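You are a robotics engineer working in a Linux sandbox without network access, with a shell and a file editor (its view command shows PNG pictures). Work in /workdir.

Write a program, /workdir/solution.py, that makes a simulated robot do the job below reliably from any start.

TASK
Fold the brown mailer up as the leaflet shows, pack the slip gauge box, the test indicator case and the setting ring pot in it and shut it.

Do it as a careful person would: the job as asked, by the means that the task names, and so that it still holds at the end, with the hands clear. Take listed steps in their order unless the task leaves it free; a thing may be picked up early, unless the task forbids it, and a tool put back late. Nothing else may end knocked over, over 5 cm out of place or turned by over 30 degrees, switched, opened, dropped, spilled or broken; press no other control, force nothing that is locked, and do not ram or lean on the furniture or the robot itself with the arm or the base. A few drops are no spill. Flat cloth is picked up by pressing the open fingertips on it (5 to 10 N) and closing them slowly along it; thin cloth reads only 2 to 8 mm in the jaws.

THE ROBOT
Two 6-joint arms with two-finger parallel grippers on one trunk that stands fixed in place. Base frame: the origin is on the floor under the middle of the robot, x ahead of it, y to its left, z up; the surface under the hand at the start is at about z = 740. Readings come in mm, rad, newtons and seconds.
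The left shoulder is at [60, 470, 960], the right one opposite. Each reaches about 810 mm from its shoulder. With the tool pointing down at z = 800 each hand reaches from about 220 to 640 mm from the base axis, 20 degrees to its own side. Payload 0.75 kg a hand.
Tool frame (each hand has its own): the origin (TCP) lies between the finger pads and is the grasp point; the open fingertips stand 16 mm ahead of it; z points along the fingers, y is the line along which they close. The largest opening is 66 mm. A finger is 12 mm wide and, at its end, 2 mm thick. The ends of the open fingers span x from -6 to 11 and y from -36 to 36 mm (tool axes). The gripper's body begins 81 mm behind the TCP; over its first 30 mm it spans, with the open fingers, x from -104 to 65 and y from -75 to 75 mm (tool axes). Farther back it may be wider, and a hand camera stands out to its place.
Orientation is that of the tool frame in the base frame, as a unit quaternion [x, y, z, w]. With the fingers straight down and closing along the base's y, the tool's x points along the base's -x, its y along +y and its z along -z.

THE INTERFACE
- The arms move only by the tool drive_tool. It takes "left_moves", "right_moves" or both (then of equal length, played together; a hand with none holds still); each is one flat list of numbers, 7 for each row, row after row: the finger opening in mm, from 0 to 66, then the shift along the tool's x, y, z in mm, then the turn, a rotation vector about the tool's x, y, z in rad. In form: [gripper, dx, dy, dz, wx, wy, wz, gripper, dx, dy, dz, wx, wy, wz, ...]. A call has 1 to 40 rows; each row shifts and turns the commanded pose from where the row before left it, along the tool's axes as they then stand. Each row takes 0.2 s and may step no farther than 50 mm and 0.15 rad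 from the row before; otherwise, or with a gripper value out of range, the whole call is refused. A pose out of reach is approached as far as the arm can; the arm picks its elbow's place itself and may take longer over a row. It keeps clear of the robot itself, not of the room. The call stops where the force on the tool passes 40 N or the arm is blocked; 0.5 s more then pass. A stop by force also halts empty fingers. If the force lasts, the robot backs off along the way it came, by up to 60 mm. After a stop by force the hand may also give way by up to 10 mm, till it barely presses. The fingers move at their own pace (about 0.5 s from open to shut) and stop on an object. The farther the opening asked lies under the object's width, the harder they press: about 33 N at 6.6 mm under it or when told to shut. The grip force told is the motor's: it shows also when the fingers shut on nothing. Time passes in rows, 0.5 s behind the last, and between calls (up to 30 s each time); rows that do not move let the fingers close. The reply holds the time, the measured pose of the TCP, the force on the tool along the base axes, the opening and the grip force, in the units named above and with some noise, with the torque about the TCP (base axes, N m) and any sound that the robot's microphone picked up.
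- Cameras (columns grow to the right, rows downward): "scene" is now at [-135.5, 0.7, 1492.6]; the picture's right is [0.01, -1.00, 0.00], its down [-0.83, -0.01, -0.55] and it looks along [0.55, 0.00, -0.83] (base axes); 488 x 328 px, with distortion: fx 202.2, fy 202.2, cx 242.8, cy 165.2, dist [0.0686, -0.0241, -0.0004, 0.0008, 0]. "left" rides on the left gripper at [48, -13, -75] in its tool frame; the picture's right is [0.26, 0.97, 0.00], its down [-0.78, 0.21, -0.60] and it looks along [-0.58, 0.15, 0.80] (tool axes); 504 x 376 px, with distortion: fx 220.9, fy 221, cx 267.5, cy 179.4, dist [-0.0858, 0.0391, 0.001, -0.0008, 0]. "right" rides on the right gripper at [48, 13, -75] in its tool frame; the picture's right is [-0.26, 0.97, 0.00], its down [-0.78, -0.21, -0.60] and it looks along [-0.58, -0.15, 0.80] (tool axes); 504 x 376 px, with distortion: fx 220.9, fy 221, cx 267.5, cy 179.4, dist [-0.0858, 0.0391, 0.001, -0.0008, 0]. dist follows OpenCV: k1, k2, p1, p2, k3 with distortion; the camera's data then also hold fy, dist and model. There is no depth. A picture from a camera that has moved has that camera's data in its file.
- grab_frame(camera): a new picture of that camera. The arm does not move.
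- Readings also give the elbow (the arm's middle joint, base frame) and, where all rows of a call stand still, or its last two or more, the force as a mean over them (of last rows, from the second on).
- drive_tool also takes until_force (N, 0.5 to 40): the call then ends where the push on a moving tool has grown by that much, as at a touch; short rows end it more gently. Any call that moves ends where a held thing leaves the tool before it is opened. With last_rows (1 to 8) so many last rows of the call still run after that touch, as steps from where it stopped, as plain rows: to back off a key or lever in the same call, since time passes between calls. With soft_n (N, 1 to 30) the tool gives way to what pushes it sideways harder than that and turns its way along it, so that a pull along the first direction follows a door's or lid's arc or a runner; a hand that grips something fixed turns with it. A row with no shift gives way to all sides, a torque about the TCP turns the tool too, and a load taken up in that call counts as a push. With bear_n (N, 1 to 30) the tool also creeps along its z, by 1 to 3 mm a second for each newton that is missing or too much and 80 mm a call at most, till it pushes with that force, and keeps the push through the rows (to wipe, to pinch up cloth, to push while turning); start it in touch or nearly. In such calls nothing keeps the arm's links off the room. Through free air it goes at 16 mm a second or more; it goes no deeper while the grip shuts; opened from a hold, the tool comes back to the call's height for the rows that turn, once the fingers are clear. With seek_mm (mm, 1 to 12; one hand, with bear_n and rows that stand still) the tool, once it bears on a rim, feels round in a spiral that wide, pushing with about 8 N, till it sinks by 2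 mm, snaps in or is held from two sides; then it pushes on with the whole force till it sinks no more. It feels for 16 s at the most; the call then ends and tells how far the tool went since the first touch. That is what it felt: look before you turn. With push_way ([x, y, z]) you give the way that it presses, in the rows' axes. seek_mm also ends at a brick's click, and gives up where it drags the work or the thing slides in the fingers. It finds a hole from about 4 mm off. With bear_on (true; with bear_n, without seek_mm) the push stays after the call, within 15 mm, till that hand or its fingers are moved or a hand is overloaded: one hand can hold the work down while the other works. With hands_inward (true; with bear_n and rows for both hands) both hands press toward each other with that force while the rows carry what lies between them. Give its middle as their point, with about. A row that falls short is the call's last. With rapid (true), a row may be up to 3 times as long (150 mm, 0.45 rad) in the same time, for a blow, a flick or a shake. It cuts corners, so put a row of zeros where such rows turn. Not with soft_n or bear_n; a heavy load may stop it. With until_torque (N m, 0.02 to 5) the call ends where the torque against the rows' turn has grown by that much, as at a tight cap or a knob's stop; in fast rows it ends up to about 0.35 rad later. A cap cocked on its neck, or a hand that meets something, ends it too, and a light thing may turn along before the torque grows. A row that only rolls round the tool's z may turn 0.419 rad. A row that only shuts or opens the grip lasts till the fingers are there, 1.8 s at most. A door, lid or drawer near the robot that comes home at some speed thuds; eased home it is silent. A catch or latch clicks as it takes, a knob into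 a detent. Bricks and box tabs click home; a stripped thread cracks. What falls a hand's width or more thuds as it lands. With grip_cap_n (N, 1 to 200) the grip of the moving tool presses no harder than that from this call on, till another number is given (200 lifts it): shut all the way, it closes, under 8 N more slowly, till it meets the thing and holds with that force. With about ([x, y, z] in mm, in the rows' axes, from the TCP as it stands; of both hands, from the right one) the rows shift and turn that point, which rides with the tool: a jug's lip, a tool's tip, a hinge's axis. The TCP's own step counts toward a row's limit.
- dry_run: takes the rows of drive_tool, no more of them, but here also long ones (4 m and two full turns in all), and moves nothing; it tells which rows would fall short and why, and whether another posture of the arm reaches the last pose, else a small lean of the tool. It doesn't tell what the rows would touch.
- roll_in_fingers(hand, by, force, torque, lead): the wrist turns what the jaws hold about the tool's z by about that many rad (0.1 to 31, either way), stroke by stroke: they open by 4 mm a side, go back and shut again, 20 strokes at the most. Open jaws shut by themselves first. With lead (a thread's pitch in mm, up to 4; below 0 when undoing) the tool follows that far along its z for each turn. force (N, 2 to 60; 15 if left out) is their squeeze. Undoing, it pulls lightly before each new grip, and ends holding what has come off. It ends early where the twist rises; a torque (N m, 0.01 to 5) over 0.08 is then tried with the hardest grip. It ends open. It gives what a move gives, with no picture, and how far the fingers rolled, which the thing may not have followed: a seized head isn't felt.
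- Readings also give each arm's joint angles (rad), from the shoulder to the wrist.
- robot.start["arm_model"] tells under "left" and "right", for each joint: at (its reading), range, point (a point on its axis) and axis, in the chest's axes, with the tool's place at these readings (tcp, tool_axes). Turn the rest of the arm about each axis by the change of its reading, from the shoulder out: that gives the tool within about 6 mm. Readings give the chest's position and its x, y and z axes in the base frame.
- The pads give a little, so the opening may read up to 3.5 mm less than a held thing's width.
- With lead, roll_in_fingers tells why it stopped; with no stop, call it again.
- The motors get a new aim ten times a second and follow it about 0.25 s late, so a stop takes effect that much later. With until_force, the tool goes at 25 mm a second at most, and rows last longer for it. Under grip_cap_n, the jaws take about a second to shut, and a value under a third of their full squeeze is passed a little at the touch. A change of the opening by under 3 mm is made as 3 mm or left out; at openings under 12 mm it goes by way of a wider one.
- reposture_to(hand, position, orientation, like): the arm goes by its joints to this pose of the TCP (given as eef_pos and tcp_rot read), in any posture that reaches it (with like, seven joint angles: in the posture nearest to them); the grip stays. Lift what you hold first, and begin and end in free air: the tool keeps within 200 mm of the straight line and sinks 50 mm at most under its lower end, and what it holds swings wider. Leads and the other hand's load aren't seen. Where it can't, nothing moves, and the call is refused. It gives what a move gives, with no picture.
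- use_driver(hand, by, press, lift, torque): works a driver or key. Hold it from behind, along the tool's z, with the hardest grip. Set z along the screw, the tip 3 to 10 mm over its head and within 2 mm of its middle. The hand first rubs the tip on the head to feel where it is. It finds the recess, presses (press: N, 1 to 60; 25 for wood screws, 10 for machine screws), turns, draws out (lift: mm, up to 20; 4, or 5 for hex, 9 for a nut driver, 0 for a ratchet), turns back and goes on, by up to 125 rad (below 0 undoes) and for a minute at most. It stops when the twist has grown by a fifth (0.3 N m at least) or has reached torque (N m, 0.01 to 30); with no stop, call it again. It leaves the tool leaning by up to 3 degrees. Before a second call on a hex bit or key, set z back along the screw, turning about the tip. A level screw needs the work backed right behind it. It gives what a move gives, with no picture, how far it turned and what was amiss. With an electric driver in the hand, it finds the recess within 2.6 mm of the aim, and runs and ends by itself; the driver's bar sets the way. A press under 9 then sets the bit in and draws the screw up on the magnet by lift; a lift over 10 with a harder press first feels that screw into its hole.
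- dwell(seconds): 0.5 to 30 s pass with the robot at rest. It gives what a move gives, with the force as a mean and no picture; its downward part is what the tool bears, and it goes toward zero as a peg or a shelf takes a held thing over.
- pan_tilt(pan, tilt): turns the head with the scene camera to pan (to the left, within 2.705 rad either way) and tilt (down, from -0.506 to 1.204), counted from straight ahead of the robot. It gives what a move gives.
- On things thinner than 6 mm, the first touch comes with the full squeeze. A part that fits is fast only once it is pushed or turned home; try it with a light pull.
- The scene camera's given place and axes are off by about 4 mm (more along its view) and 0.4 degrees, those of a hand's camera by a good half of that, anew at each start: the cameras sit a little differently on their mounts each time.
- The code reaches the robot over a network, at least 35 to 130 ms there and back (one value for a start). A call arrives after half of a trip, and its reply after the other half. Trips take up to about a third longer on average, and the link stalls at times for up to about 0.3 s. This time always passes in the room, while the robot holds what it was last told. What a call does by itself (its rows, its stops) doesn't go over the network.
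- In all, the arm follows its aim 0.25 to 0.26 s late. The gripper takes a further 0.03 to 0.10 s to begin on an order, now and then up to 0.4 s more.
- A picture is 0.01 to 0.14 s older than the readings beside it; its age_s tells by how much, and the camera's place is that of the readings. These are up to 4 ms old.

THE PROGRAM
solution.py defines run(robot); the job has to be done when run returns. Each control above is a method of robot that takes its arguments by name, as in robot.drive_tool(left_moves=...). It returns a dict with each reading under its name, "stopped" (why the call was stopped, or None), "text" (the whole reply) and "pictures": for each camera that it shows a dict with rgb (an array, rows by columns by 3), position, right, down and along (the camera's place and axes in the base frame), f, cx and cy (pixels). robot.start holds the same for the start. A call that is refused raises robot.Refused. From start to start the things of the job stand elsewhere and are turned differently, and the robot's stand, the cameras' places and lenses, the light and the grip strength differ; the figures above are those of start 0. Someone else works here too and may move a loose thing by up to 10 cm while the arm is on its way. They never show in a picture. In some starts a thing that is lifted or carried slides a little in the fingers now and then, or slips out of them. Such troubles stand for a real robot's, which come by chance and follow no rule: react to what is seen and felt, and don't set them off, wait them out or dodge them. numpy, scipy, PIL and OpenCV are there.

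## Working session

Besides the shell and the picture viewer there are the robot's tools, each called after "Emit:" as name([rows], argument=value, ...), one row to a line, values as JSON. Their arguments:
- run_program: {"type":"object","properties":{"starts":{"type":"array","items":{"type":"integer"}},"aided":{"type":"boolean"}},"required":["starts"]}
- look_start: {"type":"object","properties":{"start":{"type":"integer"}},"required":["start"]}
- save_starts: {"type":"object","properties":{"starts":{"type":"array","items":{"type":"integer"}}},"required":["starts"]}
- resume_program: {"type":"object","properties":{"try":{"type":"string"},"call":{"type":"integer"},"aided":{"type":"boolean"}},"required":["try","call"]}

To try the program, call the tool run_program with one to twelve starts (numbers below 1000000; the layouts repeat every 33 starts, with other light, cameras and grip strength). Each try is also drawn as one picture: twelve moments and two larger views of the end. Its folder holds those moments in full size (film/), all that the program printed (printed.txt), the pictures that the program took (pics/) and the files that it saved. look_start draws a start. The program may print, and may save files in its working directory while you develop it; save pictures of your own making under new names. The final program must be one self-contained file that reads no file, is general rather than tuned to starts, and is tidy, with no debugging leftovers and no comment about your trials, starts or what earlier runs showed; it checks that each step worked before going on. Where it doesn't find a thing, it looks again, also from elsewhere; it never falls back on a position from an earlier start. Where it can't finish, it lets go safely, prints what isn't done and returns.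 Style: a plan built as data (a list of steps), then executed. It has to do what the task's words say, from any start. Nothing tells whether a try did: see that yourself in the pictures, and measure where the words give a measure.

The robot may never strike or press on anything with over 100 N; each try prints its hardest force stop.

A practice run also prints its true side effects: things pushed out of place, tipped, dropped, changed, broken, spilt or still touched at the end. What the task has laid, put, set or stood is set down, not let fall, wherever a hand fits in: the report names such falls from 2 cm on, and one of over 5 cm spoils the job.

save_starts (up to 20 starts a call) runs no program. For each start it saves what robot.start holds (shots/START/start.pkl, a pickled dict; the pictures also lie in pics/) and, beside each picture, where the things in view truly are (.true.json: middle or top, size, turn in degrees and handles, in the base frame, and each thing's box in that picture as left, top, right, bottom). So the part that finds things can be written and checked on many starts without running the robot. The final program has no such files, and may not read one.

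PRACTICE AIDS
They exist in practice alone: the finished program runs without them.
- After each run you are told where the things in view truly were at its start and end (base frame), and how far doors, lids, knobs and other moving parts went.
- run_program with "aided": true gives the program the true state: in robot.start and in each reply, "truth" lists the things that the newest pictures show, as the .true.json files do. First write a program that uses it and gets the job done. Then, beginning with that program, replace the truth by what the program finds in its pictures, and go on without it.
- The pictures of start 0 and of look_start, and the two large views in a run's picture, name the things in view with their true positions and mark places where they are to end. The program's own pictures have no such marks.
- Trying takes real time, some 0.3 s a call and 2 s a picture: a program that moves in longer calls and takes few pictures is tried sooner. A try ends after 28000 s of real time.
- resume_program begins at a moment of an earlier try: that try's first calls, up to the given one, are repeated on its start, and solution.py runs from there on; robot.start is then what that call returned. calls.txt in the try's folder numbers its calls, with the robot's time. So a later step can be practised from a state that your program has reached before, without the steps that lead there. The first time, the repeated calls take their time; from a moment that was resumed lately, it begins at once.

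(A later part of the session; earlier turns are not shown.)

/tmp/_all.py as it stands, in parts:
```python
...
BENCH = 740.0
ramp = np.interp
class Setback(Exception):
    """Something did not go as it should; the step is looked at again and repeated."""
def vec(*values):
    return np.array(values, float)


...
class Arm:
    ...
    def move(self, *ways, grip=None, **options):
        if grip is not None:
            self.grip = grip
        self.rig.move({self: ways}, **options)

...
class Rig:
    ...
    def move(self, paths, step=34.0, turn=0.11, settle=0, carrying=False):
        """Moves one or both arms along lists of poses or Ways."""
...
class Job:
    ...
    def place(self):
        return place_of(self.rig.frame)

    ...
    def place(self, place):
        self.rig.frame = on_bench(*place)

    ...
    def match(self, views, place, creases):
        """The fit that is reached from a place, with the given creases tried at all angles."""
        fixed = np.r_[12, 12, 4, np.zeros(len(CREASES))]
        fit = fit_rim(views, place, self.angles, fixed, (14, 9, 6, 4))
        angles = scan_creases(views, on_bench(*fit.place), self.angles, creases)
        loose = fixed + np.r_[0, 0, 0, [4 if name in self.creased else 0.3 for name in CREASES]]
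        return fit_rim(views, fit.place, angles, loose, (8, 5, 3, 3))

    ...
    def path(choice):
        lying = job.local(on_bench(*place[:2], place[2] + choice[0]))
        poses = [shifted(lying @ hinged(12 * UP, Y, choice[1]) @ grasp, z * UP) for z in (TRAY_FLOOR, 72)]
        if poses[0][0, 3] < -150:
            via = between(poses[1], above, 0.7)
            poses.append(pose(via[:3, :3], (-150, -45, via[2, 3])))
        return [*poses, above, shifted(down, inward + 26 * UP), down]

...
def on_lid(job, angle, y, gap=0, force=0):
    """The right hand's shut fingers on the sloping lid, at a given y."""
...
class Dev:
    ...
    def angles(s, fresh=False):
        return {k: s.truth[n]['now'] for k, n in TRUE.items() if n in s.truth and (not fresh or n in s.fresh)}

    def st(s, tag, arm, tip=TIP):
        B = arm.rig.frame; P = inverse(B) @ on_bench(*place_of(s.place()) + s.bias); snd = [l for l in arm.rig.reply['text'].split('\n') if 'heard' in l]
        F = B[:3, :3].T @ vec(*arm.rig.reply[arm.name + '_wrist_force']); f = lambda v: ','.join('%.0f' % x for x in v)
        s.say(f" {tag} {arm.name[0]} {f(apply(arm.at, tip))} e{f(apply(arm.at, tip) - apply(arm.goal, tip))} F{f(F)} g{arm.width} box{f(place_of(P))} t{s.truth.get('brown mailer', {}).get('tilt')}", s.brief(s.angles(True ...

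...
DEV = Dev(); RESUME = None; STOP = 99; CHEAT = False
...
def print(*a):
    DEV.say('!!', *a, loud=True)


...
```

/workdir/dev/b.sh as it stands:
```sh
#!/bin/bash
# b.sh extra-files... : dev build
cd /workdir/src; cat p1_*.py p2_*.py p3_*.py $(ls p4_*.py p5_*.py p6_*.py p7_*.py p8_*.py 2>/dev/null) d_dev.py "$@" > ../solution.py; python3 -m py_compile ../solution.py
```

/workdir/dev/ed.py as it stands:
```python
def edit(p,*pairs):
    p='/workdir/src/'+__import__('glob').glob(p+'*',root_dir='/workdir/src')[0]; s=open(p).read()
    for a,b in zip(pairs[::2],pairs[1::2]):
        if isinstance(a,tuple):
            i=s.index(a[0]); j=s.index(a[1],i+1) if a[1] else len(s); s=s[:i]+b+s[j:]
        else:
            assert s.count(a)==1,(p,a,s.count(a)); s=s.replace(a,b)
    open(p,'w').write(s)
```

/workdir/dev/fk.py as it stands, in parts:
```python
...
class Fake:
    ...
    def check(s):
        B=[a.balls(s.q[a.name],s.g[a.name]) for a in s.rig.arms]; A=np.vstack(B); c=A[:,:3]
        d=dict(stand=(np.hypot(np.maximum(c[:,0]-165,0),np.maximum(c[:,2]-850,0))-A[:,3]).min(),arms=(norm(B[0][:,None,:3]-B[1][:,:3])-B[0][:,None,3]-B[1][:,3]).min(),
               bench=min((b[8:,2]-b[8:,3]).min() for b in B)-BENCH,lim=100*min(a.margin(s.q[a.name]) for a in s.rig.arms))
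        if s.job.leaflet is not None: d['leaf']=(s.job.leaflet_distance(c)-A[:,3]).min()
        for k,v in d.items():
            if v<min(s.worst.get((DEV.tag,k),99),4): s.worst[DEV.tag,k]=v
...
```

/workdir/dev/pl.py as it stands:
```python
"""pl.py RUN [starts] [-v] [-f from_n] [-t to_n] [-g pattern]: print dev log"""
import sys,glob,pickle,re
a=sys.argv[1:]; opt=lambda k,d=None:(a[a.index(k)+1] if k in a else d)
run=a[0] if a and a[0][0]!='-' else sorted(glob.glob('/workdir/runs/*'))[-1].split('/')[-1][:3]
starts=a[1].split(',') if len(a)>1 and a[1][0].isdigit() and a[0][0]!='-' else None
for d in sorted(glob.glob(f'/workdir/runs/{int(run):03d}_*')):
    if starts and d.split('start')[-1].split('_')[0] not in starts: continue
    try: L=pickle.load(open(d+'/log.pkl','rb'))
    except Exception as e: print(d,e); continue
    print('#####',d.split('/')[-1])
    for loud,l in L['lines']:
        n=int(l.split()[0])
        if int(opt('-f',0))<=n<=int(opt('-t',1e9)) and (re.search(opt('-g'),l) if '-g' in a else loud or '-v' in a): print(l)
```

```bash
cd /workdir; python3 dev/pl.py 084 100 -v -f 395 -t 470 | cut -c1-200; python3 dev/pl.py 084 -g '==.* [1-9] t=|####' | cut -c1-150
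```

```text
##### 084_start100
400 look [395.5 -14.  -90.1] err [ 1.5  1.  -0.1] [88. 68. 75.]  | err 
400 == pack the slip gauge box  t=731
404 found slip [401. 356.  93.] 0.53 None None
404 grasp (-90, 0) 11
407 found slip [395.7 356.7  93. ] 0.91 None None
407 grasp (-90, 0) 11
411  grip l -371,2,14 e-0,2,0 F1,1,5 g41.3 box0,0,-0 tNone 
412 !! pack the slip gauge box: stopped in row 15 (left hand): the held thing left the tool
412  trouble l -137,-37,85 e0,0,0 F-2,-1,1 g0.0 box0,0,-0 tNone 
412  trouble r 545,-67,279 e0,0,0 F0,0,-0 g65.9 box0,0,-0 tNone 
426 look [394.2 -14.  -90.1] err [-1.3 -0.1 -0. ] [86. 86. 89.]  | err 
426 == pack the slip gauge box 1 t=776
430 found slip [316.3 356.7  86. ] 0.33 None None
430 grasp (-90, 0) 10
433 found slip [315.7 355.3  87. ] 0.31 None None
433 grasp (-90, 0) 10
433 !! pack the slip gauge box: the slip gauge box is not where it was
433  trouble l -346,-79,94 e-0,1,1 F-2,-1,0 g66.0 box0,0,-0 tNone 
433  trouble r 547,-65,280 e1,-1,0 F0,1,1 g65.9 box0,0,-0 tNone 
445 look [395.5 -14.  -90.1] err [ 1.3 -0.   0. ] [85. 71. 67.]  | err 
445 == pack the slip gauge box 2 t=808
449 found slip [317.  356.7  86. ] 0.32 None None
452 found slip [ 458.5 -146.     0. ] 0.21 None None
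455 found slip [331.9 152.3  61.5] 0.67 None None
455 grasp (-90, 0) 11
458 found slip [331.9 148.3  60. ] 0.69 None None
458 grasp (-90, 0) 11
462  grip l -161,-64,15 e1,-0,1 F-2,-1,7 g41.3 box0,0,0 tNone 
464 glance [1.2 0.2 0.5] [91.] 304 true [0. 0. 0.]
466  down l 51,5,23 e3,2,6 F-5,-2,6 g41.3 box0,0,0 tNone 
470 found slip [402.5 -68.4   0. ] 0.67 None None
##### 084_start100
105 == slide the blank between the hands 1 t=187
118 == slide the blank between the hands 2 t=208
426 == pack the slip gauge box 1 t=776
445 == pack the slip gauge box 2 t=808
##### 084_start101
86 == slide the blank between the hands 1 t=151
99 == slide the blank between the hands 2 t=170
112 == slide the blank between the hands 3 t=189
##### 084_start102
86 == slide the blank between the hands 1 t=155
99 == slide the blank between the hands 2 t=175
##### 084_start103
103 == slide the blank between the hands 1 t=166
116 == slide the blank between the hands 2 t=186
##### 084_start104
99 == slide the blank between the hands 1 t=151
112 == slide the blank between the hands 2 t=172
398 == roll the left wall and lock it 1 t=671
##### 084_start105
101 == slide the blank between the hands 1 t=175
114 == slide the blank between the hands 2 t=195
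##### 084_start106
103 == slide the blank between the hands 1 t=157
##### 084_start107
99 == slide the blank between the hands 1 t=156
##### 084_start108
103 == slide the blank between the hands 1 t=154
##### 084_start109
103 == slide the blank between the hands 1 t=164
##### 084_start110
84 == slide the blank between the hands 1 t=127
96 == slide the blank between the hands 2 t=141
109 == slide the blank between the hands 3 t=158
```

View /workdir/runs/084_start100/film.png

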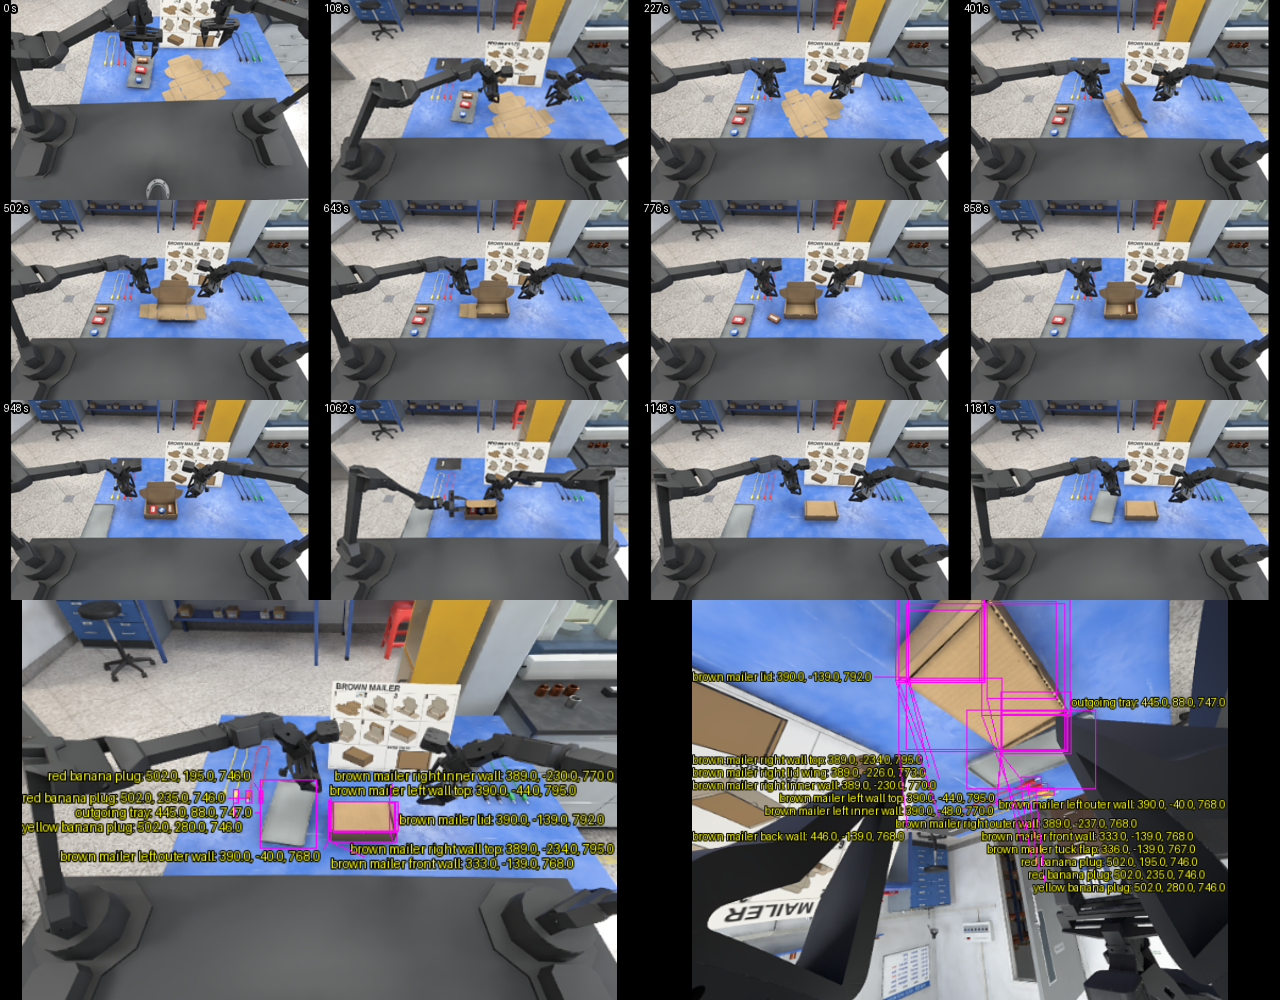

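```bash
cd /workdir; python3 - <<'E'
import glob,pickle,re,collections
import numpy as np
D=collections.defaultdict(list)
for f in sorted(glob.glob('runs/08[234]_*/log.pkl')):
    L=pickle.load(open(f,'rb')); k=0
    for loud,l in L['lines']:
        if '== pack' in l: k=0
        m=re.match(r'\d+ found (\w+) \[.*?\] ([\d.-]+)',l)
        if m: D[m[1],k].append(float(m[2])); k+=1
for k in sorted(D): print(k,np.sort(D[k]))
E
python3 dev/pl.py 084 104 -v -f 325 -t 440 | cut -c1-170
```

```text
('sett', 0) [0.43 0.44 0.45 0.45 0.5  0.52 0.59 0.63 0.66 0.66 0.68 0.72 0.72 0.73
 0.74 0.75 0.75 0.76 0.76 0.76 0.77 0.77 0.77 0.78]
('sett', 1) [0.45 0.45 0.45 0.45 0.76 0.77 0.77 0.77 0.77 0.78 0.78 0.78 0.78 0.79
 0.79 0.79 0.79 0.8  0.8  0.8  0.8  0.8  0.8  0.81]
('sett', 2) [0.53 0.53 0.54 0.54 0.54 0.54 0.55 0.55 0.55 0.55 0.55 0.55 0.55 0.55
 0.56 0.56 0.56 0.57 0.57 0.57]
('slip', 0) [0.32 0.33 0.46 0.46 0.49 0.5  0.52 0.53 0.53 0.54 0.56 0.58 0.59 0.6
 0.64 0.64 0.66 0.79 0.87 0.87 0.88 0.91 0.92]
('slip', 1) [0.21 0.31 0.84 0.86 0.87 0.87 0.87 0.88 0.88 0.89 0.89 0.89 0.89 0.89
 0.9  0.9  0.9  0.9  0.9  0.9  0.91 0.91 0.91]
('slip', 2) [0.66 0.67 0.67 0.67 0.67 0.67 0.67 0.67 0.68 0.68 0.68 0.68 0.68 0.69
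 0.69 0.69 0.7  0.71 0.71 0.71 0.71]
('slip', 3) [0.69]
('slip', 4) [0.67]
('test', 0) [0.8  0.81 0.81 0.81 0.82 0.82 0.82 0.82 0.82 0.82 0.83 0.83 0.84 0.84
 0.84 0.85 0.85 0.85 0.85 0.87 0.88]
('test', 1) [0.81 0.84 0.85 0.85 0.85 0.85 0.86 0.86 0.86 0.86 0.86 0.86 0.86 0.87
 0.87 0.87 0.87 0.87 0.88 0.88 0.88]
('test', 2) [0.7  0.7  0.7  0.7  0.7  0.7  0.71 0.71 0.71 0.71 0.72 0.72 0.72 0.73
 0.73 0.73 0.73 0.73 0.74 0.74 0.74]
##### 084_start104
325  under r 196,2,8 e2,2,1 F1,-2,1 g0.0 box0,0,0 tNone 
326  stood r 103,-1,91 e-2,-1,2 F3,-2,3 g35.5 box0,0,0 tNone 
327  rolled r 92,-0,40 e-6,-0,3 F-3,1,3 g56.6 box0,0,0 tNone 
329  low r 82,2,11 e2,2,1 F2,-1,4 g30.4 box0,0,0 tNone 
330  rock r 92,4,12 e8,4,2 F1,3,0 g8.2 box0,0,0 tNone 
331  rock r 92,3,12 e-4,3,1 F-2,4,10 g8.6 box0,0,0 tNone 
332  rock r 93,1,12 e1,1,0 F-6,6,2 g9.0 box0,0,0 tNone 
333  rock r 94,-0,11 e-2,-0,0 F2,-3,14 g9.0 box0,0,0 tNone  heard: click, click
334  rock r 93,-1,10 e2,-1,-1 F-1,0,-2 g8.2 box0,0,0 tNone 
345 look [408.8 -85.8 -89. ] err [ 3.8 -0.8  1. ] [96. 96. 89.]  | err 
345 == roll the left wall and lock it  t=586
347 glance [ 1.6  0.8 -0.3] [92.] 295 true [0. 0. 0.]
349  front r 51,-57,17 e-1,0,1 F2,-2,2 g2.0 box0,0,0 tNone 
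352  carried r 52,-57,17 e-1,-0,1 F1,-3,1 g2.0 box0,0,0 tNone 
353 glance [ 1.6  1.6 -0.3] [91.] 261 true [0. 0. 0.]
357  tilt r 55,-55,30 e1,1,-0 F-2,2,-2 g4.3 box0,0,0 tNone 
359  under l -193,2,9 e2,2,2 F-1,-3,1 g0.0 box0,0,0 tNone 
360  stood l -100,-5,90 e5,-5,1 F-4,-2,0 g36.3 box0,0,0 tNone 
361  rolled l -101,1,34 e-4,1,-3 F-5,-2,1 g56.2 box0,0,0 tNone 
363  low l -81,1,10 e-1,1,0 F-0,-1,1 g31.6 box0,0,0 tNone 
364  rock l -89,8,10 e-6,8,-0 F4,5,0 g2.0 box0,0,0 tNone 
365  rock l -100,8,9 e-4,8,-1 F-1,2,9 g2.3 box0,0,0 tNone 
366  rock l -99,8,9 e-7,8,-2 F6,6,3 g2.3 box0,0,0 tNone 
367  rock l -101,6,9 e-5,6,-1 F-4,1,9 g2.3 box0,0,0 tNone 
368  rock l -99,6,8 e-7,6,-3 F6,6,2 g2.3 box0,0,0 tNone 
369  rock l -100,6,8 e-4,6,-2 F-2,0,9 g2.3 box0,0,0 tNone 
370  rock l -99,5,8 e-7,5,-3 F6,6,2 g2.3 box0,0,0 tNone 
372  rock l -92,2,14 e-2,2,0 F-4,-2,5 g2.0 box0,0,0 tNone 
373  rock l -96,2,14 e2,2,3 F-4,-1,14 g3.1 box0,0,0 tNone 
374  rock l -95,2,13 e-3,2,1 F4,3,8 g2.3 box0,0,0 tNone 
375  rock l -95,2,13 e2,2,3 F-1,-1,13 g2.7 box0,0,0 tNone 
376  rock l -95,2,12 e-3,2,1 F4,2,7 g2.3 box0,0,0 tNone 
377  rock l -97,2,12 e1,2,1 F-3,-1,12 g3.1 box0,0,0 tNone 
378  rock l -95,2,12 e-3,2,0 F3,2,8 g2.3 box0,0,0 tNone 
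380  rock l -90,1,14 e-1,1,0 F-4,-2,6 g2.3 box0,0,0 tNone 
381  rock l -97,2,14 e2,2,3 F-4,-1,14 g3.9 box0,0,0 tNone 
382  rock l -94,2,13 e-2,2,1 F3,1,8 g2.3 box0,0,0 tNone 
383  rock l -97,2,12 e1,2,2 F-4,-2,13 g3.9 box0,0,0 tNone 
384  rock l -95,2,12 e-3,2,0 F3,2,7 g2.3 box0,0,0 tNone 
385  rock l -98,2,12 e1,2,2 F-6,-4,14 g3.9 box0,0,0 tNone 
387  rock l -95,2,11 e0,2,0 F-4,-3,1 g2.0 box0,0,0 tNone 
398 look [408.9 -83.4 -89.8] err [3.9 1.6 0.2] [92. 98. 91.]  | err 
398 == roll the left wall and lock it 1 t=671
400 glance [ 1.6  0.7 -0.2] [91.] 280 true [0. 0. 0.]
402  front r 51,-58,17 e-1,-0,1 F1,-2,1 g2.0 box0,0,-0 tNone 
405  carried r 52,-56,17 e-1,1,1 F2,-3,1 g2.0 box0,0,0 tNone 
406 glance [1.7 1.9 0.1] [91.] 240 true [0. 0. 0.]
410  tilt r 55,-56,30 e0,0,-0 F-2,2,-3 g2.0 box0,0,0 tNone 
412  under l -195,4,8 e-1,4,1 F-3,-2,2 g0.0 box0,0,0 tNone 
413  stood l -103,-1,91 e3,-1,1 F-4,-4,1 g35.5 box0,0,0 tNone 
414  rolled l -93,0,40 e5,0,3 F1,0,3 g56.6 box0,0,0 tNone 
416  low l -82,6,14 e-2,6,4 F-1,-0,5 g30.8 box0,0,0 tNone 
417  rock l -90,10,14 e-7,10,4 F-1,1,-0 g8.6 box0,0,0 tNone 
418  rock l -92,6,14 e4,6,3 F2,3,10 g8.6 box0,0,0 tNone 
419  rock l -93,4,13 e-1,4,2 F7,6,5 g9.0 box0,0,0 tNone 
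420  rock l -94,3,12 e2,3,2 F-1,1,12 g8.6 box0,0,0 tNone  heard: click, click
421  rock l -93,3,12 e-1,3,1 F1,2,1 g8.2 box0,0,0 tNone 
432 look [406.  -84.6 -90. ] err [ 1.   0.4 -0. ] [92. 92. 92.]  | err 
432 == bring the box to the middle  t=727
434 glance [ 1.3 -0.6  0.3] [95.] 253 true [0. 0. 0.]
436  front l -50,-55,18 e3,2,2 F-4,-3,1 g2.0 box0,0,0 tNone 
439  carried l -52,-55,18 e1,2,1 F-2,-1,2 g2.0 box0,0,0 tNone 
```

```bash
cd /workdir; sed -n '/^def at_wall/,$p' src/p6_fold.py
```

```text
def at_wall(s, x, z, lean, tilt, grip, force=(0, 0), outer=False):
    """A hand astride a side wall, with the tip of its inner or outer finger at x, z."""
    T = twist(np.radians(lean * s) * Y) @ aim(ZERO, 90, 90 - tilt)
    T = with_finger(T, (s if outer else -s) * X, grip, vec(s * x, 0, z))
    return Way(T, vec(s * force[0], 0, force[1]), grip)


def on_inner_wall(s, stand, roll, r=36, moments=(0, 0), gap=0):
    """The inner finger on the inner wall; the moments are about the foot and the top of the wall."""
    frames = folded({'right outer': stand, 'right top': roll / 2, 'right inner': roll / 2})
    x, _, z = apply(frames['right inner'], (158.2 + r, 0, -gap))
    top = apply(frames['right top'], (154.7, 0, CARD / 2))
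    if roll >= 60:
        force = np.linalg.solve([[-z, x - 98.3], [top[2] - z, x - top[0]]], moments)
    else:
        force = frames['right inner'][::2, 2] * moments[1] / (r + 4)
    total = stand + roll
    return at_wall(s, x, z, ramp(total, (14, 70, 120, 225), (45, 34, 15, 0)), 25 * soft(total, 120, 175),
                   ramp(total, (70, 120, 180), (0, 40, 56)), force)


def lock_wall(job, s):
    """Squeezes the rolled wall and rocks it under a downward push, which works its tabs into the base."""
    arm, clicks = job.arms[s > 0], job.rig.clicks

    def squeeze(lean, width, z=11):
        return at_wall(s, 96.3 + 40 * np.tan(np.radians(max(0, -lean))), z, lean, 25, width, outer=True)
    arm.move(squeeze(0, 44, 26), squeeze(0, 36, 16), settle=2)
    for z in (10, 7, 6):
        arm.learn(0.7)
        arm.move(squeeze(0, 32, z), settle=3)
        DEV.st('low', arm)  #dev
        arm.move(squeeze(0, 26, z).pose, grip=0, settle=5)
        for lean in (5, -4, 5, -4, 0):
            if arm.width > 12:
                DEV.st('stall', arm)  #dev
                arm.move(squeeze(lean, arm.width, z + 2).pose, settle=3)
        if arm.width < 12:
            break
        arm.move(squeeze(0, 34, 14), settle=3)
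    for lean in (-6, 5, -6, 5, -6, 5, 0, -8, 5, -8, 5, -8, 5, 0, -10, 5, -10, 5, -10, 5):
        DEV.st('rock', arm)  #dev
        if job.rig.clicks >= clicks + 2 or arm.width > 14:
            break
        if lean:
            arm.move(Way(squeeze(lean, 9).pose, -11 * UP), settle=2)
        else:
            arm.move(squeeze(0, 14, 14), settle=3)
            arm.set_grip(0)
    arm.move(squeeze(0, arm.width).pose)
    DEV.st('rock', arm)  #dev
    if job.rig.clicks > clicks and arm.width < 12:
        job.notes.add(f'{SIDES[s]} wall')
    job.angles.update(zip(named(s, 'outer', 'top', 'inner'), LOCKED_WALL))
    arm.move(at_wall(s, 80, 16, 0, 25, 30), settle=3)
    arm.move(shifted(arm.goal, vec(0, -25, 74)))


def reroll_wall(job, s):
    """Stands up a side wall that has sprung back half rolled, with the outer finger against its outside."""
    arm, start = job.arms[s > 0], job.angles[f'{SIDES[s]} outer']

    def outside(stand, r=34, gap=0):
        x, _, z = apply(folded({'right outer': stand})['right outer'], (98.3 + r, 0, -gap))
        return at_wall(s, x, z, 116 - stand, 20 * soft(stand, 65, 90), 64, (-7 * soft(stand, start, 90), 0), True)
    arm.travel(outside(start, 90, 26).pose, 64)
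    arm.move(outside(start, 50, 9), outside(start, 34, 7))
    arm.learn()
    DEV.st('outside', arm)  #dev
    arm.move(*map(outside, np.linspace(start, 90, 6)), step=20, settle=2)
    DEV.st('stood', arm)  #dev
    arm.move(*(at_wall(s, 100, z, lean, 25, grip, (-push, 0), True)
               for z, lean, grip, push in ((35, 24, 54, 7), (33, 14, 46, 7), (26, 4, 42, 5))), step=3, turn=0.04)
    DEV.st('rolled', arm)  #dev


def roll_wall(job, s):
    """Rolls a side wall over the ears and locks it, while the other hand holds the front wall upright."""
    arm, holder = job.arms[s > 0], job.arms[s < 0]
    stand, top, inner = (job.angles[name] for name in named(s, 'outer', 'top', 'inner'))
    roll = top + inner
    job.notes.discard(f'{SIDES[s]} wall')
    hold = take_front(job, holder, wall_site(job))
    job.glance(holder)
    bearing = Way(hold, -12 * UP)
    holder.move(bearing, step=6)
    if not job.notes & {'left wall', 'right wall'} and roll < 160:
        square_back(job, arm)
    if roll >= 160:
        arm.travel(at_wall(s, 70, 80, 0, 25, 44).pose, 44)
    elif stand > 30 and roll > 45:
        reroll_wall(job, s)
    else:
        if stand + roll / 2 < 18:
            holder.move(hold)
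            arm.travel(on_inner_wall(s, 14, 0, 90).pose, 0)
            holder.move(hinged(-208 * s * X, -s * Y, 5) @ hold)
            DEV.st('tilt', arm.other)  #dev
            arm.move(on_inner_wall(s, 4, 0, 65), on_inner_wall(s, 4, 0))
            holder.move(hold, bearing, step=6)
            DEV.st('under', arm)  #dev
        else:
            start = on_inner_wall(s, stand, roll, gap=25)
            arm.travel(start.pose, start.grip)
        arm.move(*(on_inner_wall(s, a, max(roll, 30 * soft(a, 10, 40)), 36, (100, 120 * soft(a, 10, 40)))
                   for a in range(15, 86, 10) if a > min(stand, 80)))
        DEV.st('stood', arm)  #dev
        arm.move(*(on_inner_wall(s, 90, a, ramp(a, (90, 135), (36, 30)), (100, 90))
                   for a in (40, 50, 60, 75, 90, 105, 120, 135) if a > min(roll, 130)), step=10)
        DEV.st('rolled', arm)  #dev
    if arm.held_up > 7:
        raise Setback('the inner wall has caught on an ear')
    lock_wall(job, s)
    leave_front(job, holder)
```

```bash
cd /workdir; cat dev/rs.py; python3 - <<'E'
import sys; sys.path.insert(0,'dev')
from ed import edit
edit('p7',
"""    tray, home, box = (vec(*place[:2], BENCH) for place in (job.tray, job.tray_home, job.place))
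""","""    tray, home, box = (vec(*place[:2], BENCH) for place in (job.tray, job.tray_home, job.place))
    best, best_clearness = None, 0.33
""",
"""            if clearness > 0.33:
                return place
    return None
""","""            if clearness > best_clearness:
                best, best_clearness = place, clearness
        if best_clearness > 0.4:
            break
    return best
""",
"""    def lower(angle, force):
        job.right.move(on_lid(job, angle, -5, 0, force), step=10)
        DEV.st('lower', job.right)  #dev
        if job.right.held_up > 8:
            job.angles.update({'lid': 14, 'left wing': 62, 'right wing': 62})
            raise Setback('a wing has caught on its wall')
""","""    def check(caught, where):
        if caught:
            job.angles.update({'lid': 14, 'left wing': 62, 'right wing': 62})
            raise Setback(f'a wing has caught {where}')

    def lower(angle, force):
        job.right.move(on_lid(job, angle, -5, 0, force), step=10)
        DEV.st('lower', job.right)  #dev
        check(job.right.held_up > 8, 'on its wall')
""",
"""    DEV.st('w112', job.left)  #dev
""","""    DEV.st('w112', job.left)  #dev
    DEV.st('w112', job.right)  #dev
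    check(any(arm.width > arm.grip + 4 for arm in job.arms), 'between the fingers')
""")
edit('p6',"if job.rig.clicks >= clicks + 2 or arm.width > 14:","if job.rig.clicks >= clicks + 2 or not 5 < arm.width < 14:",
"if job.rig.clicks > clicks and arm.width < 12:","if job.rig.clicks > clicks and 5 < arm.width < 12:")
E
python3 dev/rs.py "084_start106:fold the wings:4"
```

```text
"""rs.py RUNGLOB:n|title[:STOP] ... [CHEAT=..]: build solution.py that resumes at those snaps (keyed by robot time)"""
import sys,glob,pickle,zlib,base64,subprocess
R={}; extra=[]
for a in sys.argv[1:]:
    if '=' in a: extra.append(a); continue
    g,k,*stop=a.split(':'); d=sorted(glob.glob('/workdir/runs/'+g))[-1]; L=pickle.load(open(d+'/log.pkl','rb'))
    n,t,b=[s for s in L['snaps'] if (s[0]==int(k) if k.isdigit() else k in s[1])][-1 if k.isdigit() else 0]
    l=[l for l in L['log'] if l[0]<=n and 'time_s' in l[3]][-1]
    R[l[3]['time_s']]=(base64.b64encode(zlib.compress(b)),int(stop[0]) if stop else 99,l[0]); print(d.split('/')[-1],'call',l[0],t,l[3]['time_s'])
open('/tmp/extra.py','w').write(f"\nRESUME={R!r}\n"+''.join(x+'\n' for x in extra))
subprocess.run(['/workdir/dev/b.sh','/tmp/extra.py'])
084_start106 call 485 fold the wings in and lower the lid 840.9
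```

Emit:
resume_program(try="084_start106", call=485, aided=true)

```text
start 106: the program ran to its end; ended at 1079 s after 129 calls; force stops 0; side effects: none; picture: runs/085_start106/film.png
truly, at the start (base frame, mm): brown mailer middle [361.0, -150.0, 741.0], turned -81.0 degrees; slip gauge box middle [567.0, 130.0, 754.0], turned -91.0 degrees; brown mailer inside top [365.0, -149.0, 743.0], turned -81.0 degrees; test indicator case middle [487.0, 136.0, 754.0], turned -100.0 degrees; setting ring pot middle [410.0, 143.0, 754.0], turned -95.0 degrees; brown mailer back wall middle [443.0, -137.0, 741.0], turned to -0.0 degrees (shut 90.0, open 0.0); outgoing tray middle [487.0, 136.0, 747.0], turned -95.0 degrees; brown mailer right outer wall middle [379.0, -273.0, 741.0], turned to -0.0 degrees (shut 90.0, open 0.0); brown mailer front wall middle [279.0, -162.0, 741.0], turned to 0.0 degrees (shut 90.0, open 0.0); brown mailer right back ear middle [459.0, -256.0, 741.0], turned to 0.0 degrees (shut 90.0, open 0.0); brown mailer right wall top middle [384.0, -303.0, 741.0], turned to 0.0 degrees (shut 90.0, open 0.0); brown mailer right front ear middle [298.0, -280.0, 741.0], turned to -0.0 degrees (shut 90.0, open 0.0); brown mailer left inner wall middle [333.0, 32.0, 741.0], turned to 0.0 degrees (shut 90.0, open 0.0); brown mailer right inner wall middle [388.0, -332.0, 741.0], turned to 0.0 degrees (shut 90.0, open 0.0); brown mailer lid middle [523.0, -125.0, 741.0], turned to -0.0 degrees (shut 90.0, open 0.0); brown mailer left outer wall middle [342.0, -26.0, 741.0], turned to -0.0 degrees (shut 90.0, open 0.0)
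truly, at the end (base frame, mm): brown mailer left wall top middle [396.0, 9.0, 795.0], turned to 79.9 degrees (shut 90.0, open 0.0); brown mailer right wall top middle [398.0, -182.0, 795.0], turned to 79.9 degrees (shut 90.0, open 0.0); brown mailer left lid wing middle [396.0, 1.0, 773.0], turned to 88.8 degrees (shut 90.0, open 0.0); brown mailer left inner wall middle [396.0, 5.0, 770.0], turned to 99.3 degrees (shut 90.0, open 0.0); brown mailer left outer wall middle [396.0, 12.0, 768.0], turned to 89.6 degrees (shut 90.0, open 0.0); brown mailer right lid wing middle [398.0, -174.0, 773.0], turned to 88.8 degrees (shut 90.0, open 0.0); brown mailer right inner wall middle [398.0, -178.0, 770.0], turned to 99.2 degrees (shut 90.0, open 0.0); brown mailer right outer wall middle [398.0, -185.0, 768.0], turned to 89.6 degrees (shut 90.0, open 0.0); brown mailer lid middle [398.0, -87.0, 792.0], turned to 91.5 degrees (shut 90.0, open 0.0); brown mailer front wall middle [340.0, -87.0, 768.0], turned to 89.4 degrees (shut 90.0, open 0.0); brown mailer tuck flap middle [343.0, -87.0, 767.0], turned to 88.0 degrees (shut 90.0, open 0.0); brown mailer back wall middle [453.0, -86.0, 768.0], turned to 90.9 degrees (shut 90.0, open 0.0); outgoing tray middle [489.0, 136.0, 747.0], turned -97.0 degrees; red banana plug middle [552.0, 245.0, 746.0], turned -90.0 degrees; red banana plug middle [552.0, 285.0, 746.0], turned -90.0 degrees; yellow banana plug middle [552.0, 330.0, 746.0], turned -90.0 degrees
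truly, parts that move: brown mailer back wall turns from 90 (shut) to 0 (open) degrees: -0 at the start, -0 to 161.2 on the way, 90.9 at the end; brown mailer right outer wall turns from 90 (shut) to 0 (open) degrees: -0 at the start, -0 to 90.5 on the way, 89.6 at the end; brown mailer front wall turns from 90 (shut) to 0 (open) degrees: 0 at the start, 0 to 91.1 on the way, 89.4 at the end; brown mailer right back ear turns from 90 (shut) to 0 (open) degrees: 0 at the start, -75.1 to 147.2 on the way, 89.5 at the end; brown mailer right wall top turns from 90 (shut) to 0 (open) degrees: 0 at the start, 0 to 98.4 on the way, 79.9 at the end; brown mailer right front ear turns from 90 (shut) to 0 (open) degrees: -0 at the start, -0 to 152.5 on the way, 89.5 at the end; brown mailer left inner wall turns from 90 (shut) to 0 (open) degrees: 0 at the start, 0 to 110 on the way, 99.3 at the end; brown mailer right inner wall turns from 90 (shut) to 0 (open) degrees: 0 at the start, 0 to 110.4 on the way, 99.2 at the end
```

```bash
cd /workdir; python3 dev/pl.py 085 106 -v -t 580 | cut -c1-210
```

```text
##### 085_start106
485 == fold the wings in and lower the lid  t=841
490 glance [ 2.  -0.1  0.2] [95.] 465 true [ 5.4  2.7 -0.3]
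492  pinch l -97,55,112 e2,-1,-1 F-1,-3,2 g1.9 box-3,5,1 t0 L=2 lbe=90 lo=90 lt=80 li=99 rbe=90 ro=90 rt=80 ri=99
493  L10 l -98,48,111 e1,-2,-1 F-3,-5,7 g1.9 box-2,5,1 t0 L=9 lbe=90 lo=90 lt=80 li=99 rbe=90 ro=90 rt=80 ri=99
495  p108 l -83,46,112 e-0,-0,-1 F-2,-1,-0 g1.9 box-3,7,1 t0 L=2 lbe=90 lw=107 lo=90 lt=80 li=99 rbe=90 rw=60 ro=90 rt=80 ri=99
498  p108 r 82,45,113 e-1,-1,0 F3,-1,1 g1.9 box-5,8,-0 t1 T=51 lbe=90 lw=61 lo=90 lt=80 li=99 rbe=90 rw=107 rt=80 ri=99
501  off l -133,45,111 e-0,1,-0 F-1,-2,1 g24.0 box-5,9,-0 t0 lbe=90 lw=60 lo=90 lt=80 li=99 rfe=90 rbe=90 rw=59 ro=90 rt=80 ri=99
502  w112 l -75,37,124 e2,2,2 F-1,2,-0 g40.0 box-9,9,-2 t0 L=7 T=51 lbe=90 lw=76 lo=90 lt=80 li=99 rbe=90 rw=107 rt=80 ri=99
502  w112 r 75,35,124 e-1,0,2 F1,3,-3 g34.2 box-9,9,-2 t0 L=7 T=51 lbe=90 lw=76 lo=90 lt=80 li=99 rbe=90 rw=107 rt=80 ri=99
502 !! fold the wings in and lower the lid: a wing has caught between the fingers
502  trouble l -75,37,124 e2,2,2 F-1,2,-0 g40.0 box-9,9,-2 t0 L=7 T=51 lbe=90 lw=76 lo=90 lt=80 li=99 rbe=90 rw=107 rt=80 ri=99
502  trouble r 75,35,124 e-1,0,2 F1,3,-3 g34.2 box-9,9,-2 t0 L=7 T=51 lbe=90 lw=76 lo=90 lt=80 li=99 rbe=90 rw=107 rt=80 ri=99
517 look [404.2  -3.3 -91.4] err [-4.8 -3.3 -0.4] [94. 94. 88.] F=90 B=90 L=7 T=51 lfe=90 lbe=90 lw=63 lo=90 lt=80 li=99 rfe=90 rbe=90 rw=63 ro=90 rt=80 ri=99 | err lbe=-7 lt=7 rfe=5 rbe=-7 rt=8
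517 == fold the wings in and lower the lid 1 t=908
524 glance [2.8 0.8 0.4] [97.] 455 true [4.8 3.3 0.4]
526  pinch l -91,39,114 e2,1,2 F-2,-2,1 g1.9 box-2,5,0 t0 L=7 T=51 lfe=90 lw=60 lo=90 lt=80 li=99 rw=60 ro=90 rt=80 ri=99
526  L10 l -91,39,114 e2,1,2 F-2,-2,1 g1.9 box-2,5,0 t0 L=7 T=51 lfe=90 lw=60 lo=90 lt=80 li=99 rw=60 ro=90 rt=80 ri=99
528  p108 l -82,40,114 e1,0,2 F-2,-1,3 g1.9 box-1,5,0 t1 L=5 T=51 lfe=90 lw=108 lo=90 lt=80 li=99 rw=60 ro=90 rt=80 ri=99
531  p108 r 85,40,111 e2,0,-1 F3,-1,2 g1.9 box-1,6,-1 t1 L=4 T=51 lfe=90 lw=61 lo=90 lt=80 li=99 rw=107 ro=90 rt=80 ri=99
534  off l -133,38,112 e0,1,1 F-0,-3,2 g24.0 box-2,6,-1 t0 L=9 T=51 lfe=90 lw=60 lo=90 lt=80 li=99 rw=59 ro=90 rt=80 ri=99
535  w112 l -78,31,121 e-1,4,-0 F-1,3,-1 g34.9 box-2,5,-1 t0 L=8 T=51 lfe=90 lw=110 lo=90 lt=80 li=99 rw=113 ro=90 rt=80 ri=99
535  w112 r 77,29,125 e1,1,4 F2,-0,-0 g33.9 box-2,5,-1 t0 L=8 T=51 lfe=90 lw=110 lo=90 lt=80 li=99 rw=113 ro=90 rt=80 ri=99
536  L46 l -73,-11,92 e3,-5,-0 F-1,1,2 g35.2 box-1,-5,1 t0 L=40 T=50 lfe=90 lw=115 lo=90 lt=80 li=99 rw=121 ro=90 rt=80 ri=99
539  lower r 18,-2,114 e2,2,-0 F-0,0,3 g0.0 box-0,-6,2 t0 B=92 L=39 T=50 lfe=90 lw=113 lo=90 lt=80 li=99 rw=86 rt=80 ri=99
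541  lower r 20,3,99 e4,7,2 F-2,2,5 g0.0 box-0,-6,2 t0 F=90 B=92 L=45 T=50 lw=87 lt=80 li=99 rw=87 ro=90 rt=80 ri=99
542  lower r 19,4,80 e3,8,3 F-1,2,6 g0.0 box-0,-6,2 t0 F=90 B=92 L=61 T=50 lw=88 lt=80 li=99 rw=88 ro=90 rt=80 ri=99
543  pushed r 20,4,79 e3,7,2 F-0,3,5 g0.0 box-0,-6,2 t0 F=90 B=92 L=62 T=50 lw=88 lt=80 li=99 rw=88 ro=90 rt=80 ri=99
552 look [392.7  -5.9 -89.5] err [-5.3 -2.9 -0.5] [94. 99. 95.] F=90 B=91 L=36 T=50 lfe=90 lbe=90 lw=86 lo=90 lt=80 li=99 rfe=90 rbe=90 rw=86 ro=90 rt=80 ri=99 | err lfe=3 lbe=-7 lt=8 rfe=5 rbe=-6 rt=8
552 == shut the lid  t=986
555 glance [1.1 0.9 0.1] [96.] 374 true [5.3 2.9 0.5]
558  stop r 7,63,19 e2,1,1 F5,-4,17 g58.2 box-3,3,-1 t0 F=90 B=91 L=36 T=50 lw=86 lt=80 li=99 rw=86 ro=90 rt=80 ri=99
559  t49 l 1,-22,144 e0,-1,-1 F3,1,2 g49.9 box-3,3,-1 t0 F=90 B=91 L=37 T=56 lw=86 lt=80 li=99 rw=86 ro=90 rt=80 ri=99
560  t63 l -1,-30,126 e-2,1,2 F5,2,0 g50.2 box-3,3,-1 t0 F=90 B=91 L=44 T=66 lw=87 lt=80 li=99 rw=87 ro=90 rt=80 ri=99
561  t77 l -4,-32,101 e-4,3,-2 F1,-2,3 g50.6 box-4,5,-3 t0 F=90 B=91 L=54 T=80 lw=88 lt=80 li=99 rw=88 ro=90 rt=80 ri=99
562  t90 l -4,-27,97 e-4,3,-1 F1,-2,4 g50.6 box-4,6,-3 t0 F=90 B=91 L=54 T=94 lw=88 lt=80 li=99 rw=88 ro=90 rt=80 ri=99
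563  t104 l -3,-20,95 e-4,4,-1 F1,-4,3 g50.6 box-4,6,-3 t0 F=90 B=91 L=55 T=108 lw=88 lt=80 li=99 rw=88 ro=90 rt=80 ri=99
566  52/116 l -2,-19,88 e-2,6,1 F-3,-3,7 g36.5 box-4,6,-3 t0 F=90 B=91 L=57 T=126 lw=88 lt=80 li=99 rw=88 ro=90 rt=80 ri=99
567  58/116 l -2,-23,80 e-3,4,0 F-1,-2,7 g36.8 box-4,6,-3 t0 F=90 B=91 L=64 T=125 lw=88 lt=80 li=99 rw=88 ro=90 rt=80 ri=99
568  64/116 l -2,-26,74 e-3,3,1 F-3,-4,9 g37.4 box-4,6,-3 t0 F=90 B=91 L=70 T=124 lw=88 lt=80 li=99 rw=88 ro=90 rt=80 ri=99
569  69/114 l -2,-30,64 e-3,1,-3 F-5,-6,9 g40.3 box-4,6,-3 t0 F=90 B=91 L=78 T=114 lw=88 lt=80 li=99 rw=88 ro=90 rt=80 ri=99
570  73/110 l -2,-31,63 e-3,3,0 F-6,-7,10 g40.6 box-4,6,-3 t0 F=90 B=91 L=79 T=114 lw=88 lt=80 li=99 rw=88 ro=90 rt=80 ri=99
571  away l -6,-41,59 e-6,4,-4 F-4,1,3 g56.3 box-4,5,-3 t0 F=90 B=91 L=82 T=97 lw=88 lt=80 li=99 rw=88 ro=90 rt=80 ri=99
572  L82 l -5,-43,53 e-5,3,-4 F-6,-1,5 g56.3 box-4,5,-3 t0 F=89 B=91 L=88 T=92 lw=89 lt=80 li=99 rw=89 ro=90 rt=80 ri=99
573  L87 l -4,-43,49 e-4,4,-1 F-4,-2,14 g56.0 box-4,5,-3 t0 F=89 B=91 L=91 T=88 lw=89 lt=80 li=99 rw=89 ro=90 rt=80 ri=99
574  L90 l -4,-42,49 e-4,4,2 F-7,-4,20 g55.7 box-4,5,-3 t0 F=89 B=91 L=92 T=88 lw=89 lt=80 li=99 rw=89 ro=90 rt=80 ri=99
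575  L90 l -4,-43,49 e-4,4,2 F-6,-4,22 g56.0 box-4,5,-3 t0 F=89 B=91 L=92 T=88 lw=89 lt=80 li=99 rw=89 ro=90 rt=80 ri=99
```

```bash
cd /workdir; python3 - <<'E'
import sys; sys.path.insert(0,'dev')
from ed import edit
edit('p7',"r, d = 32, ramp(angle, (0, 45, 90, 150), (8, 4, 1.5, 2))","r, d = 28, ramp(angle, (0, 45, 90, 150), (8, 4, 1.5, 2))")
E
python3 dev/rs.py "084_start106:fold the wings:1"
```

```text
084_start106 call 485 fold the wings in and lower the lid 840.9
```

Emit:
resume_program(try="084_start106", call=485, aided=true)

```text
start 106: the program ran to its end; ended at 921 s after 34 calls; force stops 0; side effects: parcel tray was pushed out of place; picture: runs/086_start106/film.png
truly, at the start (base frame, mm): brown mailer middle [361.0, -150.0, 741.0], turned -81.0 degrees; slip gauge box middle [567.0, 130.0, 754.0], turned -91.0 degrees; brown mailer inside top [365.0, -149.0, 743.0], turned -81.0 degrees; test indicator case middle [487.0, 136.0, 754.0], turned -100.0 degrees; setting ring pot middle [410.0, 143.0, 754.0], turned -95.0 degrees; brown mailer back wall middle [443.0, -137.0, 741.0], turned to -0.0 degrees (shut 90.0, open 0.0); outgoing tray middle [487.0, 136.0, 747.0], turned -95.0 degrees; brown mailer right outer wall middle [379.0, -273.0, 741.0], turned to -0.0 degrees (shut 90.0, open 0.0); brown mailer front wall middle [279.0, -162.0, 741.0], turned to 0.0 degrees (shut 90.0, open 0.0); brown mailer right back ear middle [459.0, -256.0, 741.0], turned to 0.0 degrees (shut 90.0, open 0.0); brown mailer right wall top middle [384.0, -303.0, 741.0], turned to 0.0 degrees (shut 90.0, open 0.0); brown mailer right front ear middle [298.0, -280.0, 741.0], turned to -0.0 degrees (shut 90.0, open 0.0); brown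 mailer left inner wall middle [333.0, 32.0, 741.0], turned to 0.0 degrees (shut 90.0, open 0.0); brown mailer right inner wall middle [388.0, -332.0, 741.0], turned to 0.0 degrees (shut 90.0, open 0.0); brown mailer lid middle [523.0, -125.0, 741.0], turned to -0.0 degrees (shut 90.0, open 0.0); brown mailer left outer wall middle [342.0, -26.0, 741.0], turned to -0.0 degrees (shut 90.0, open 0.0)
truly, at the end (base frame, mm): brown mailer middle [397.0, -11.0, 741.0], turned -89.0 degrees; slip gauge box middle [403.0, -67.0, 753.0], turned -176.0 degrees; brown mailer inside top [401.0, -11.0, 743.0], turned -89.0 degrees; test indicator case middle [400.0, 44.0, 753.0], turned -179.0 degrees; setting ring pot middle [391.0, -12.0, 753.0], turned 149.0 degrees; brown mailer left lid wing middle [401.0, 77.0, 828.0], turned to 85.2 degrees (shut 90.0, open 0.0); brown mailer right lid wing middle [405.0, -100.0, 828.0], turned to 85.2 degrees (shut 90.0, open 0.0); brown mailer tuck flap middle [364.0, -12.0, 884.0], turned to 50.5 degrees (shut 90.0, open 0.0); brown mailer left wall top middle [395.0, 84.0, 795.0], turned to 79.8 degrees (shut 90.0, open 0.0); brown mailer right wall top middle [399.0, -106.0, 795.0], turned to 79.9 degrees (shut 90.0, open 0.0); brown mailer lid middle [419.0, -11.0, 839.0], turned to 35.0 degrees (shut 90.0, open 0.0); brown mailer right inner wall middle [399.0, -103.0, 770.0], turned to 99.2 degrees (shut 90.0, open 0.0); brown mailer right outer wall middle [399.0, -110.0, 768.0], turned to 89.5 degrees (shut 90.0, open 0.0); brown mailer left outer wall middle [395.0, 87.0, 768.0], turned to 89.6 degrees (shut 90.0, open 0.0); brown mailer left inner wall middle [395.0, 80.0, 770.0], turned to 99.3 degrees (shut 90.0, open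 0.0); brown mailer left front ear middle [363.0, 83.0, 767.0], turned to 89.5 degrees (shut 90.0, open 0.0)
truly, parts that move: brown mailer back wall turns from 90 (shut) to 0 (open) degrees: -0 at the start, -0 to 91.5 on the way, 91.4 at the end; brown mailer right outer wall turns from 90 (shut) to 0 (open) degrees: -0 at the start, -0 to 89.6 on the way, 89.5 at the end; brown mailer front wall turns from 90 (shut) to 0 (open) degrees: 0 at the start, 0 to 89.6 on the way, 89.6 at the end; brown mailer right back ear turns from 90 (shut) to 0 (open) degrees: 0 at the start, 0 to 0 on the way, 0 at the end; brown mailer right wall top turns from 90 (shut) to 0 (open) degrees: 0 at the start, 0 to 79.9 on the way, 79.9 at the end; brown mailer right front ear turns from 90 (shut) to 0 (open) degrees: -0 at the start, -0 to -0 on the way, -0 at the end; brown mailer left inner wall turns from 90 (shut) to 0 (open) degrees: 0 at the start, 0 to 99.3 on the way, 99.3 at the end; brown mailer right inner wall turns from 90 (shut) to 0 (open) degrees: 0 at the start, 0 to 99.2 on the way, 99.2 at the end
```

```bash
cd /workdir; python3 dev/pl.py 086 106 -v -t 580 | cut -c1-210
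```

```text
##### 086_start106
485 == fold the wings in and lower the lid  t=841
490 glance [ 2.  -0.2  0.3] [95.] 468 true [ 5.4  2.7 -0.3]
492  pinch l -97,54,112 e2,-1,-1 F-1,-3,2 g1.9 box-2,6,1 t0 B=90 L=2 T=51 lo=90 lt=80 li=99 ro=90 rt=80 ri=99
493  L10 l -97,48,112 e2,-2,-1 F-2,-4,7 g1.9 box-2,5,1 t0 B=90 L=9 T=51 lo=90 lt=80 li=99 ro=90 rt=80 ri=99
495  p108 l -84,46,111 e-0,-0,-1 F-2,-1,-0 g1.9 box-3,7,1 t0 B=89 L=2 T=51 lw=107 lo=90 lt=80 li=99 rw=60 ro=90 rt=80 ri=99
498  p108 r 82,45,113 e-1,-1,0 F1,-0,0 g1.9 box-4,8,-1 t0 B=89 L=2 T=51 lw=61 lo=90 lt=80 li=99 rw=107 ro=90 rt=80 ri=99
501  off l -133,45,111 e-0,2,-0 F-1,-2,1 g24.0 box-5,8,-0 t0 B=90 L=9 T=51 lw=61 lo=90 lt=80 li=99 rw=59 ro=90 rt=80 ri=99
502  w112 l -77,39,125 e1,2,2 F0,4,-2 g31.4 box-4,9,-0 t0 B=90 L=7 T=51 lw=117 lo=90 lt=80 li=99 rw=112 ro=90 rt=80 ri=99
502  w112 r 77,39,124 e-1,2,1 F0,3,-2 g30.4 box-4,9,-0 t0 B=90 L=7 T=51 lw=117 lo=90 lt=80 li=99 rw=112 ro=90 rt=80 ri=99
503  L46 l -75,-1,98 e3,-2,1 F-2,2,3 g31.4 box-4,1,1 t0 F=90 L=37 T=51 lw=120 lo=90 lt=80 li=99 rw=115 ro=90 rt=80 ri=99
506  lower r 16,-2,124 e-0,2,-0 F-1,2,3 g0.0 box-2,-1,1 t0 F=90 B=92 L=37 T=51 lw=119 lo=90 lt=80 li=99 rw=86 rt=80 ri=99
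508  lower r 18,1,106 e2,4,1 F-0,3,5 g0.0 box-2,-2,1 t0 F=90 B=92 L=45 T=51 lw=87 lt=80 li=99 rw=87 ro=90 rt=80 ri=99
509  lower r 19,2,84 e3,5,2 F-0,2,5 g0.0 box-2,-2,1 t0 F=90 B=92 L=61 T=51 lw=88 lt=80 li=99 rw=88 ro=90 rt=80 ri=99
510  pushed r 19,1,83 e3,5,1 F-0,3,4 g0.0 box-2,-2,1 t0 F=90 B=92 L=62 T=51 lw=88 lt=80 li=99 rw=88 ro=90 rt=80 ri=99
519 look [391.7 -14.3 -89. ] err [-5.3 -3.3 -0. ] [90. 98. 99.] F=90 B=91 L=35 T=50 lfe=90 lw=85 lo=90 lt=80 li=99 rw=85 ro=90 rt=80 ri=99 | err lfe=5 lt=7 rt=7
519 !! The mailer is folded, packed and shut.
519 real 155 s, cpu 2 s, pics 4
```

```bash
cd /workdir; dev/b.sh; rm -rf /tmp/src_087; cp -r src /tmp/src_087; grep -c RESUME= solution.py
```

```text
0
```

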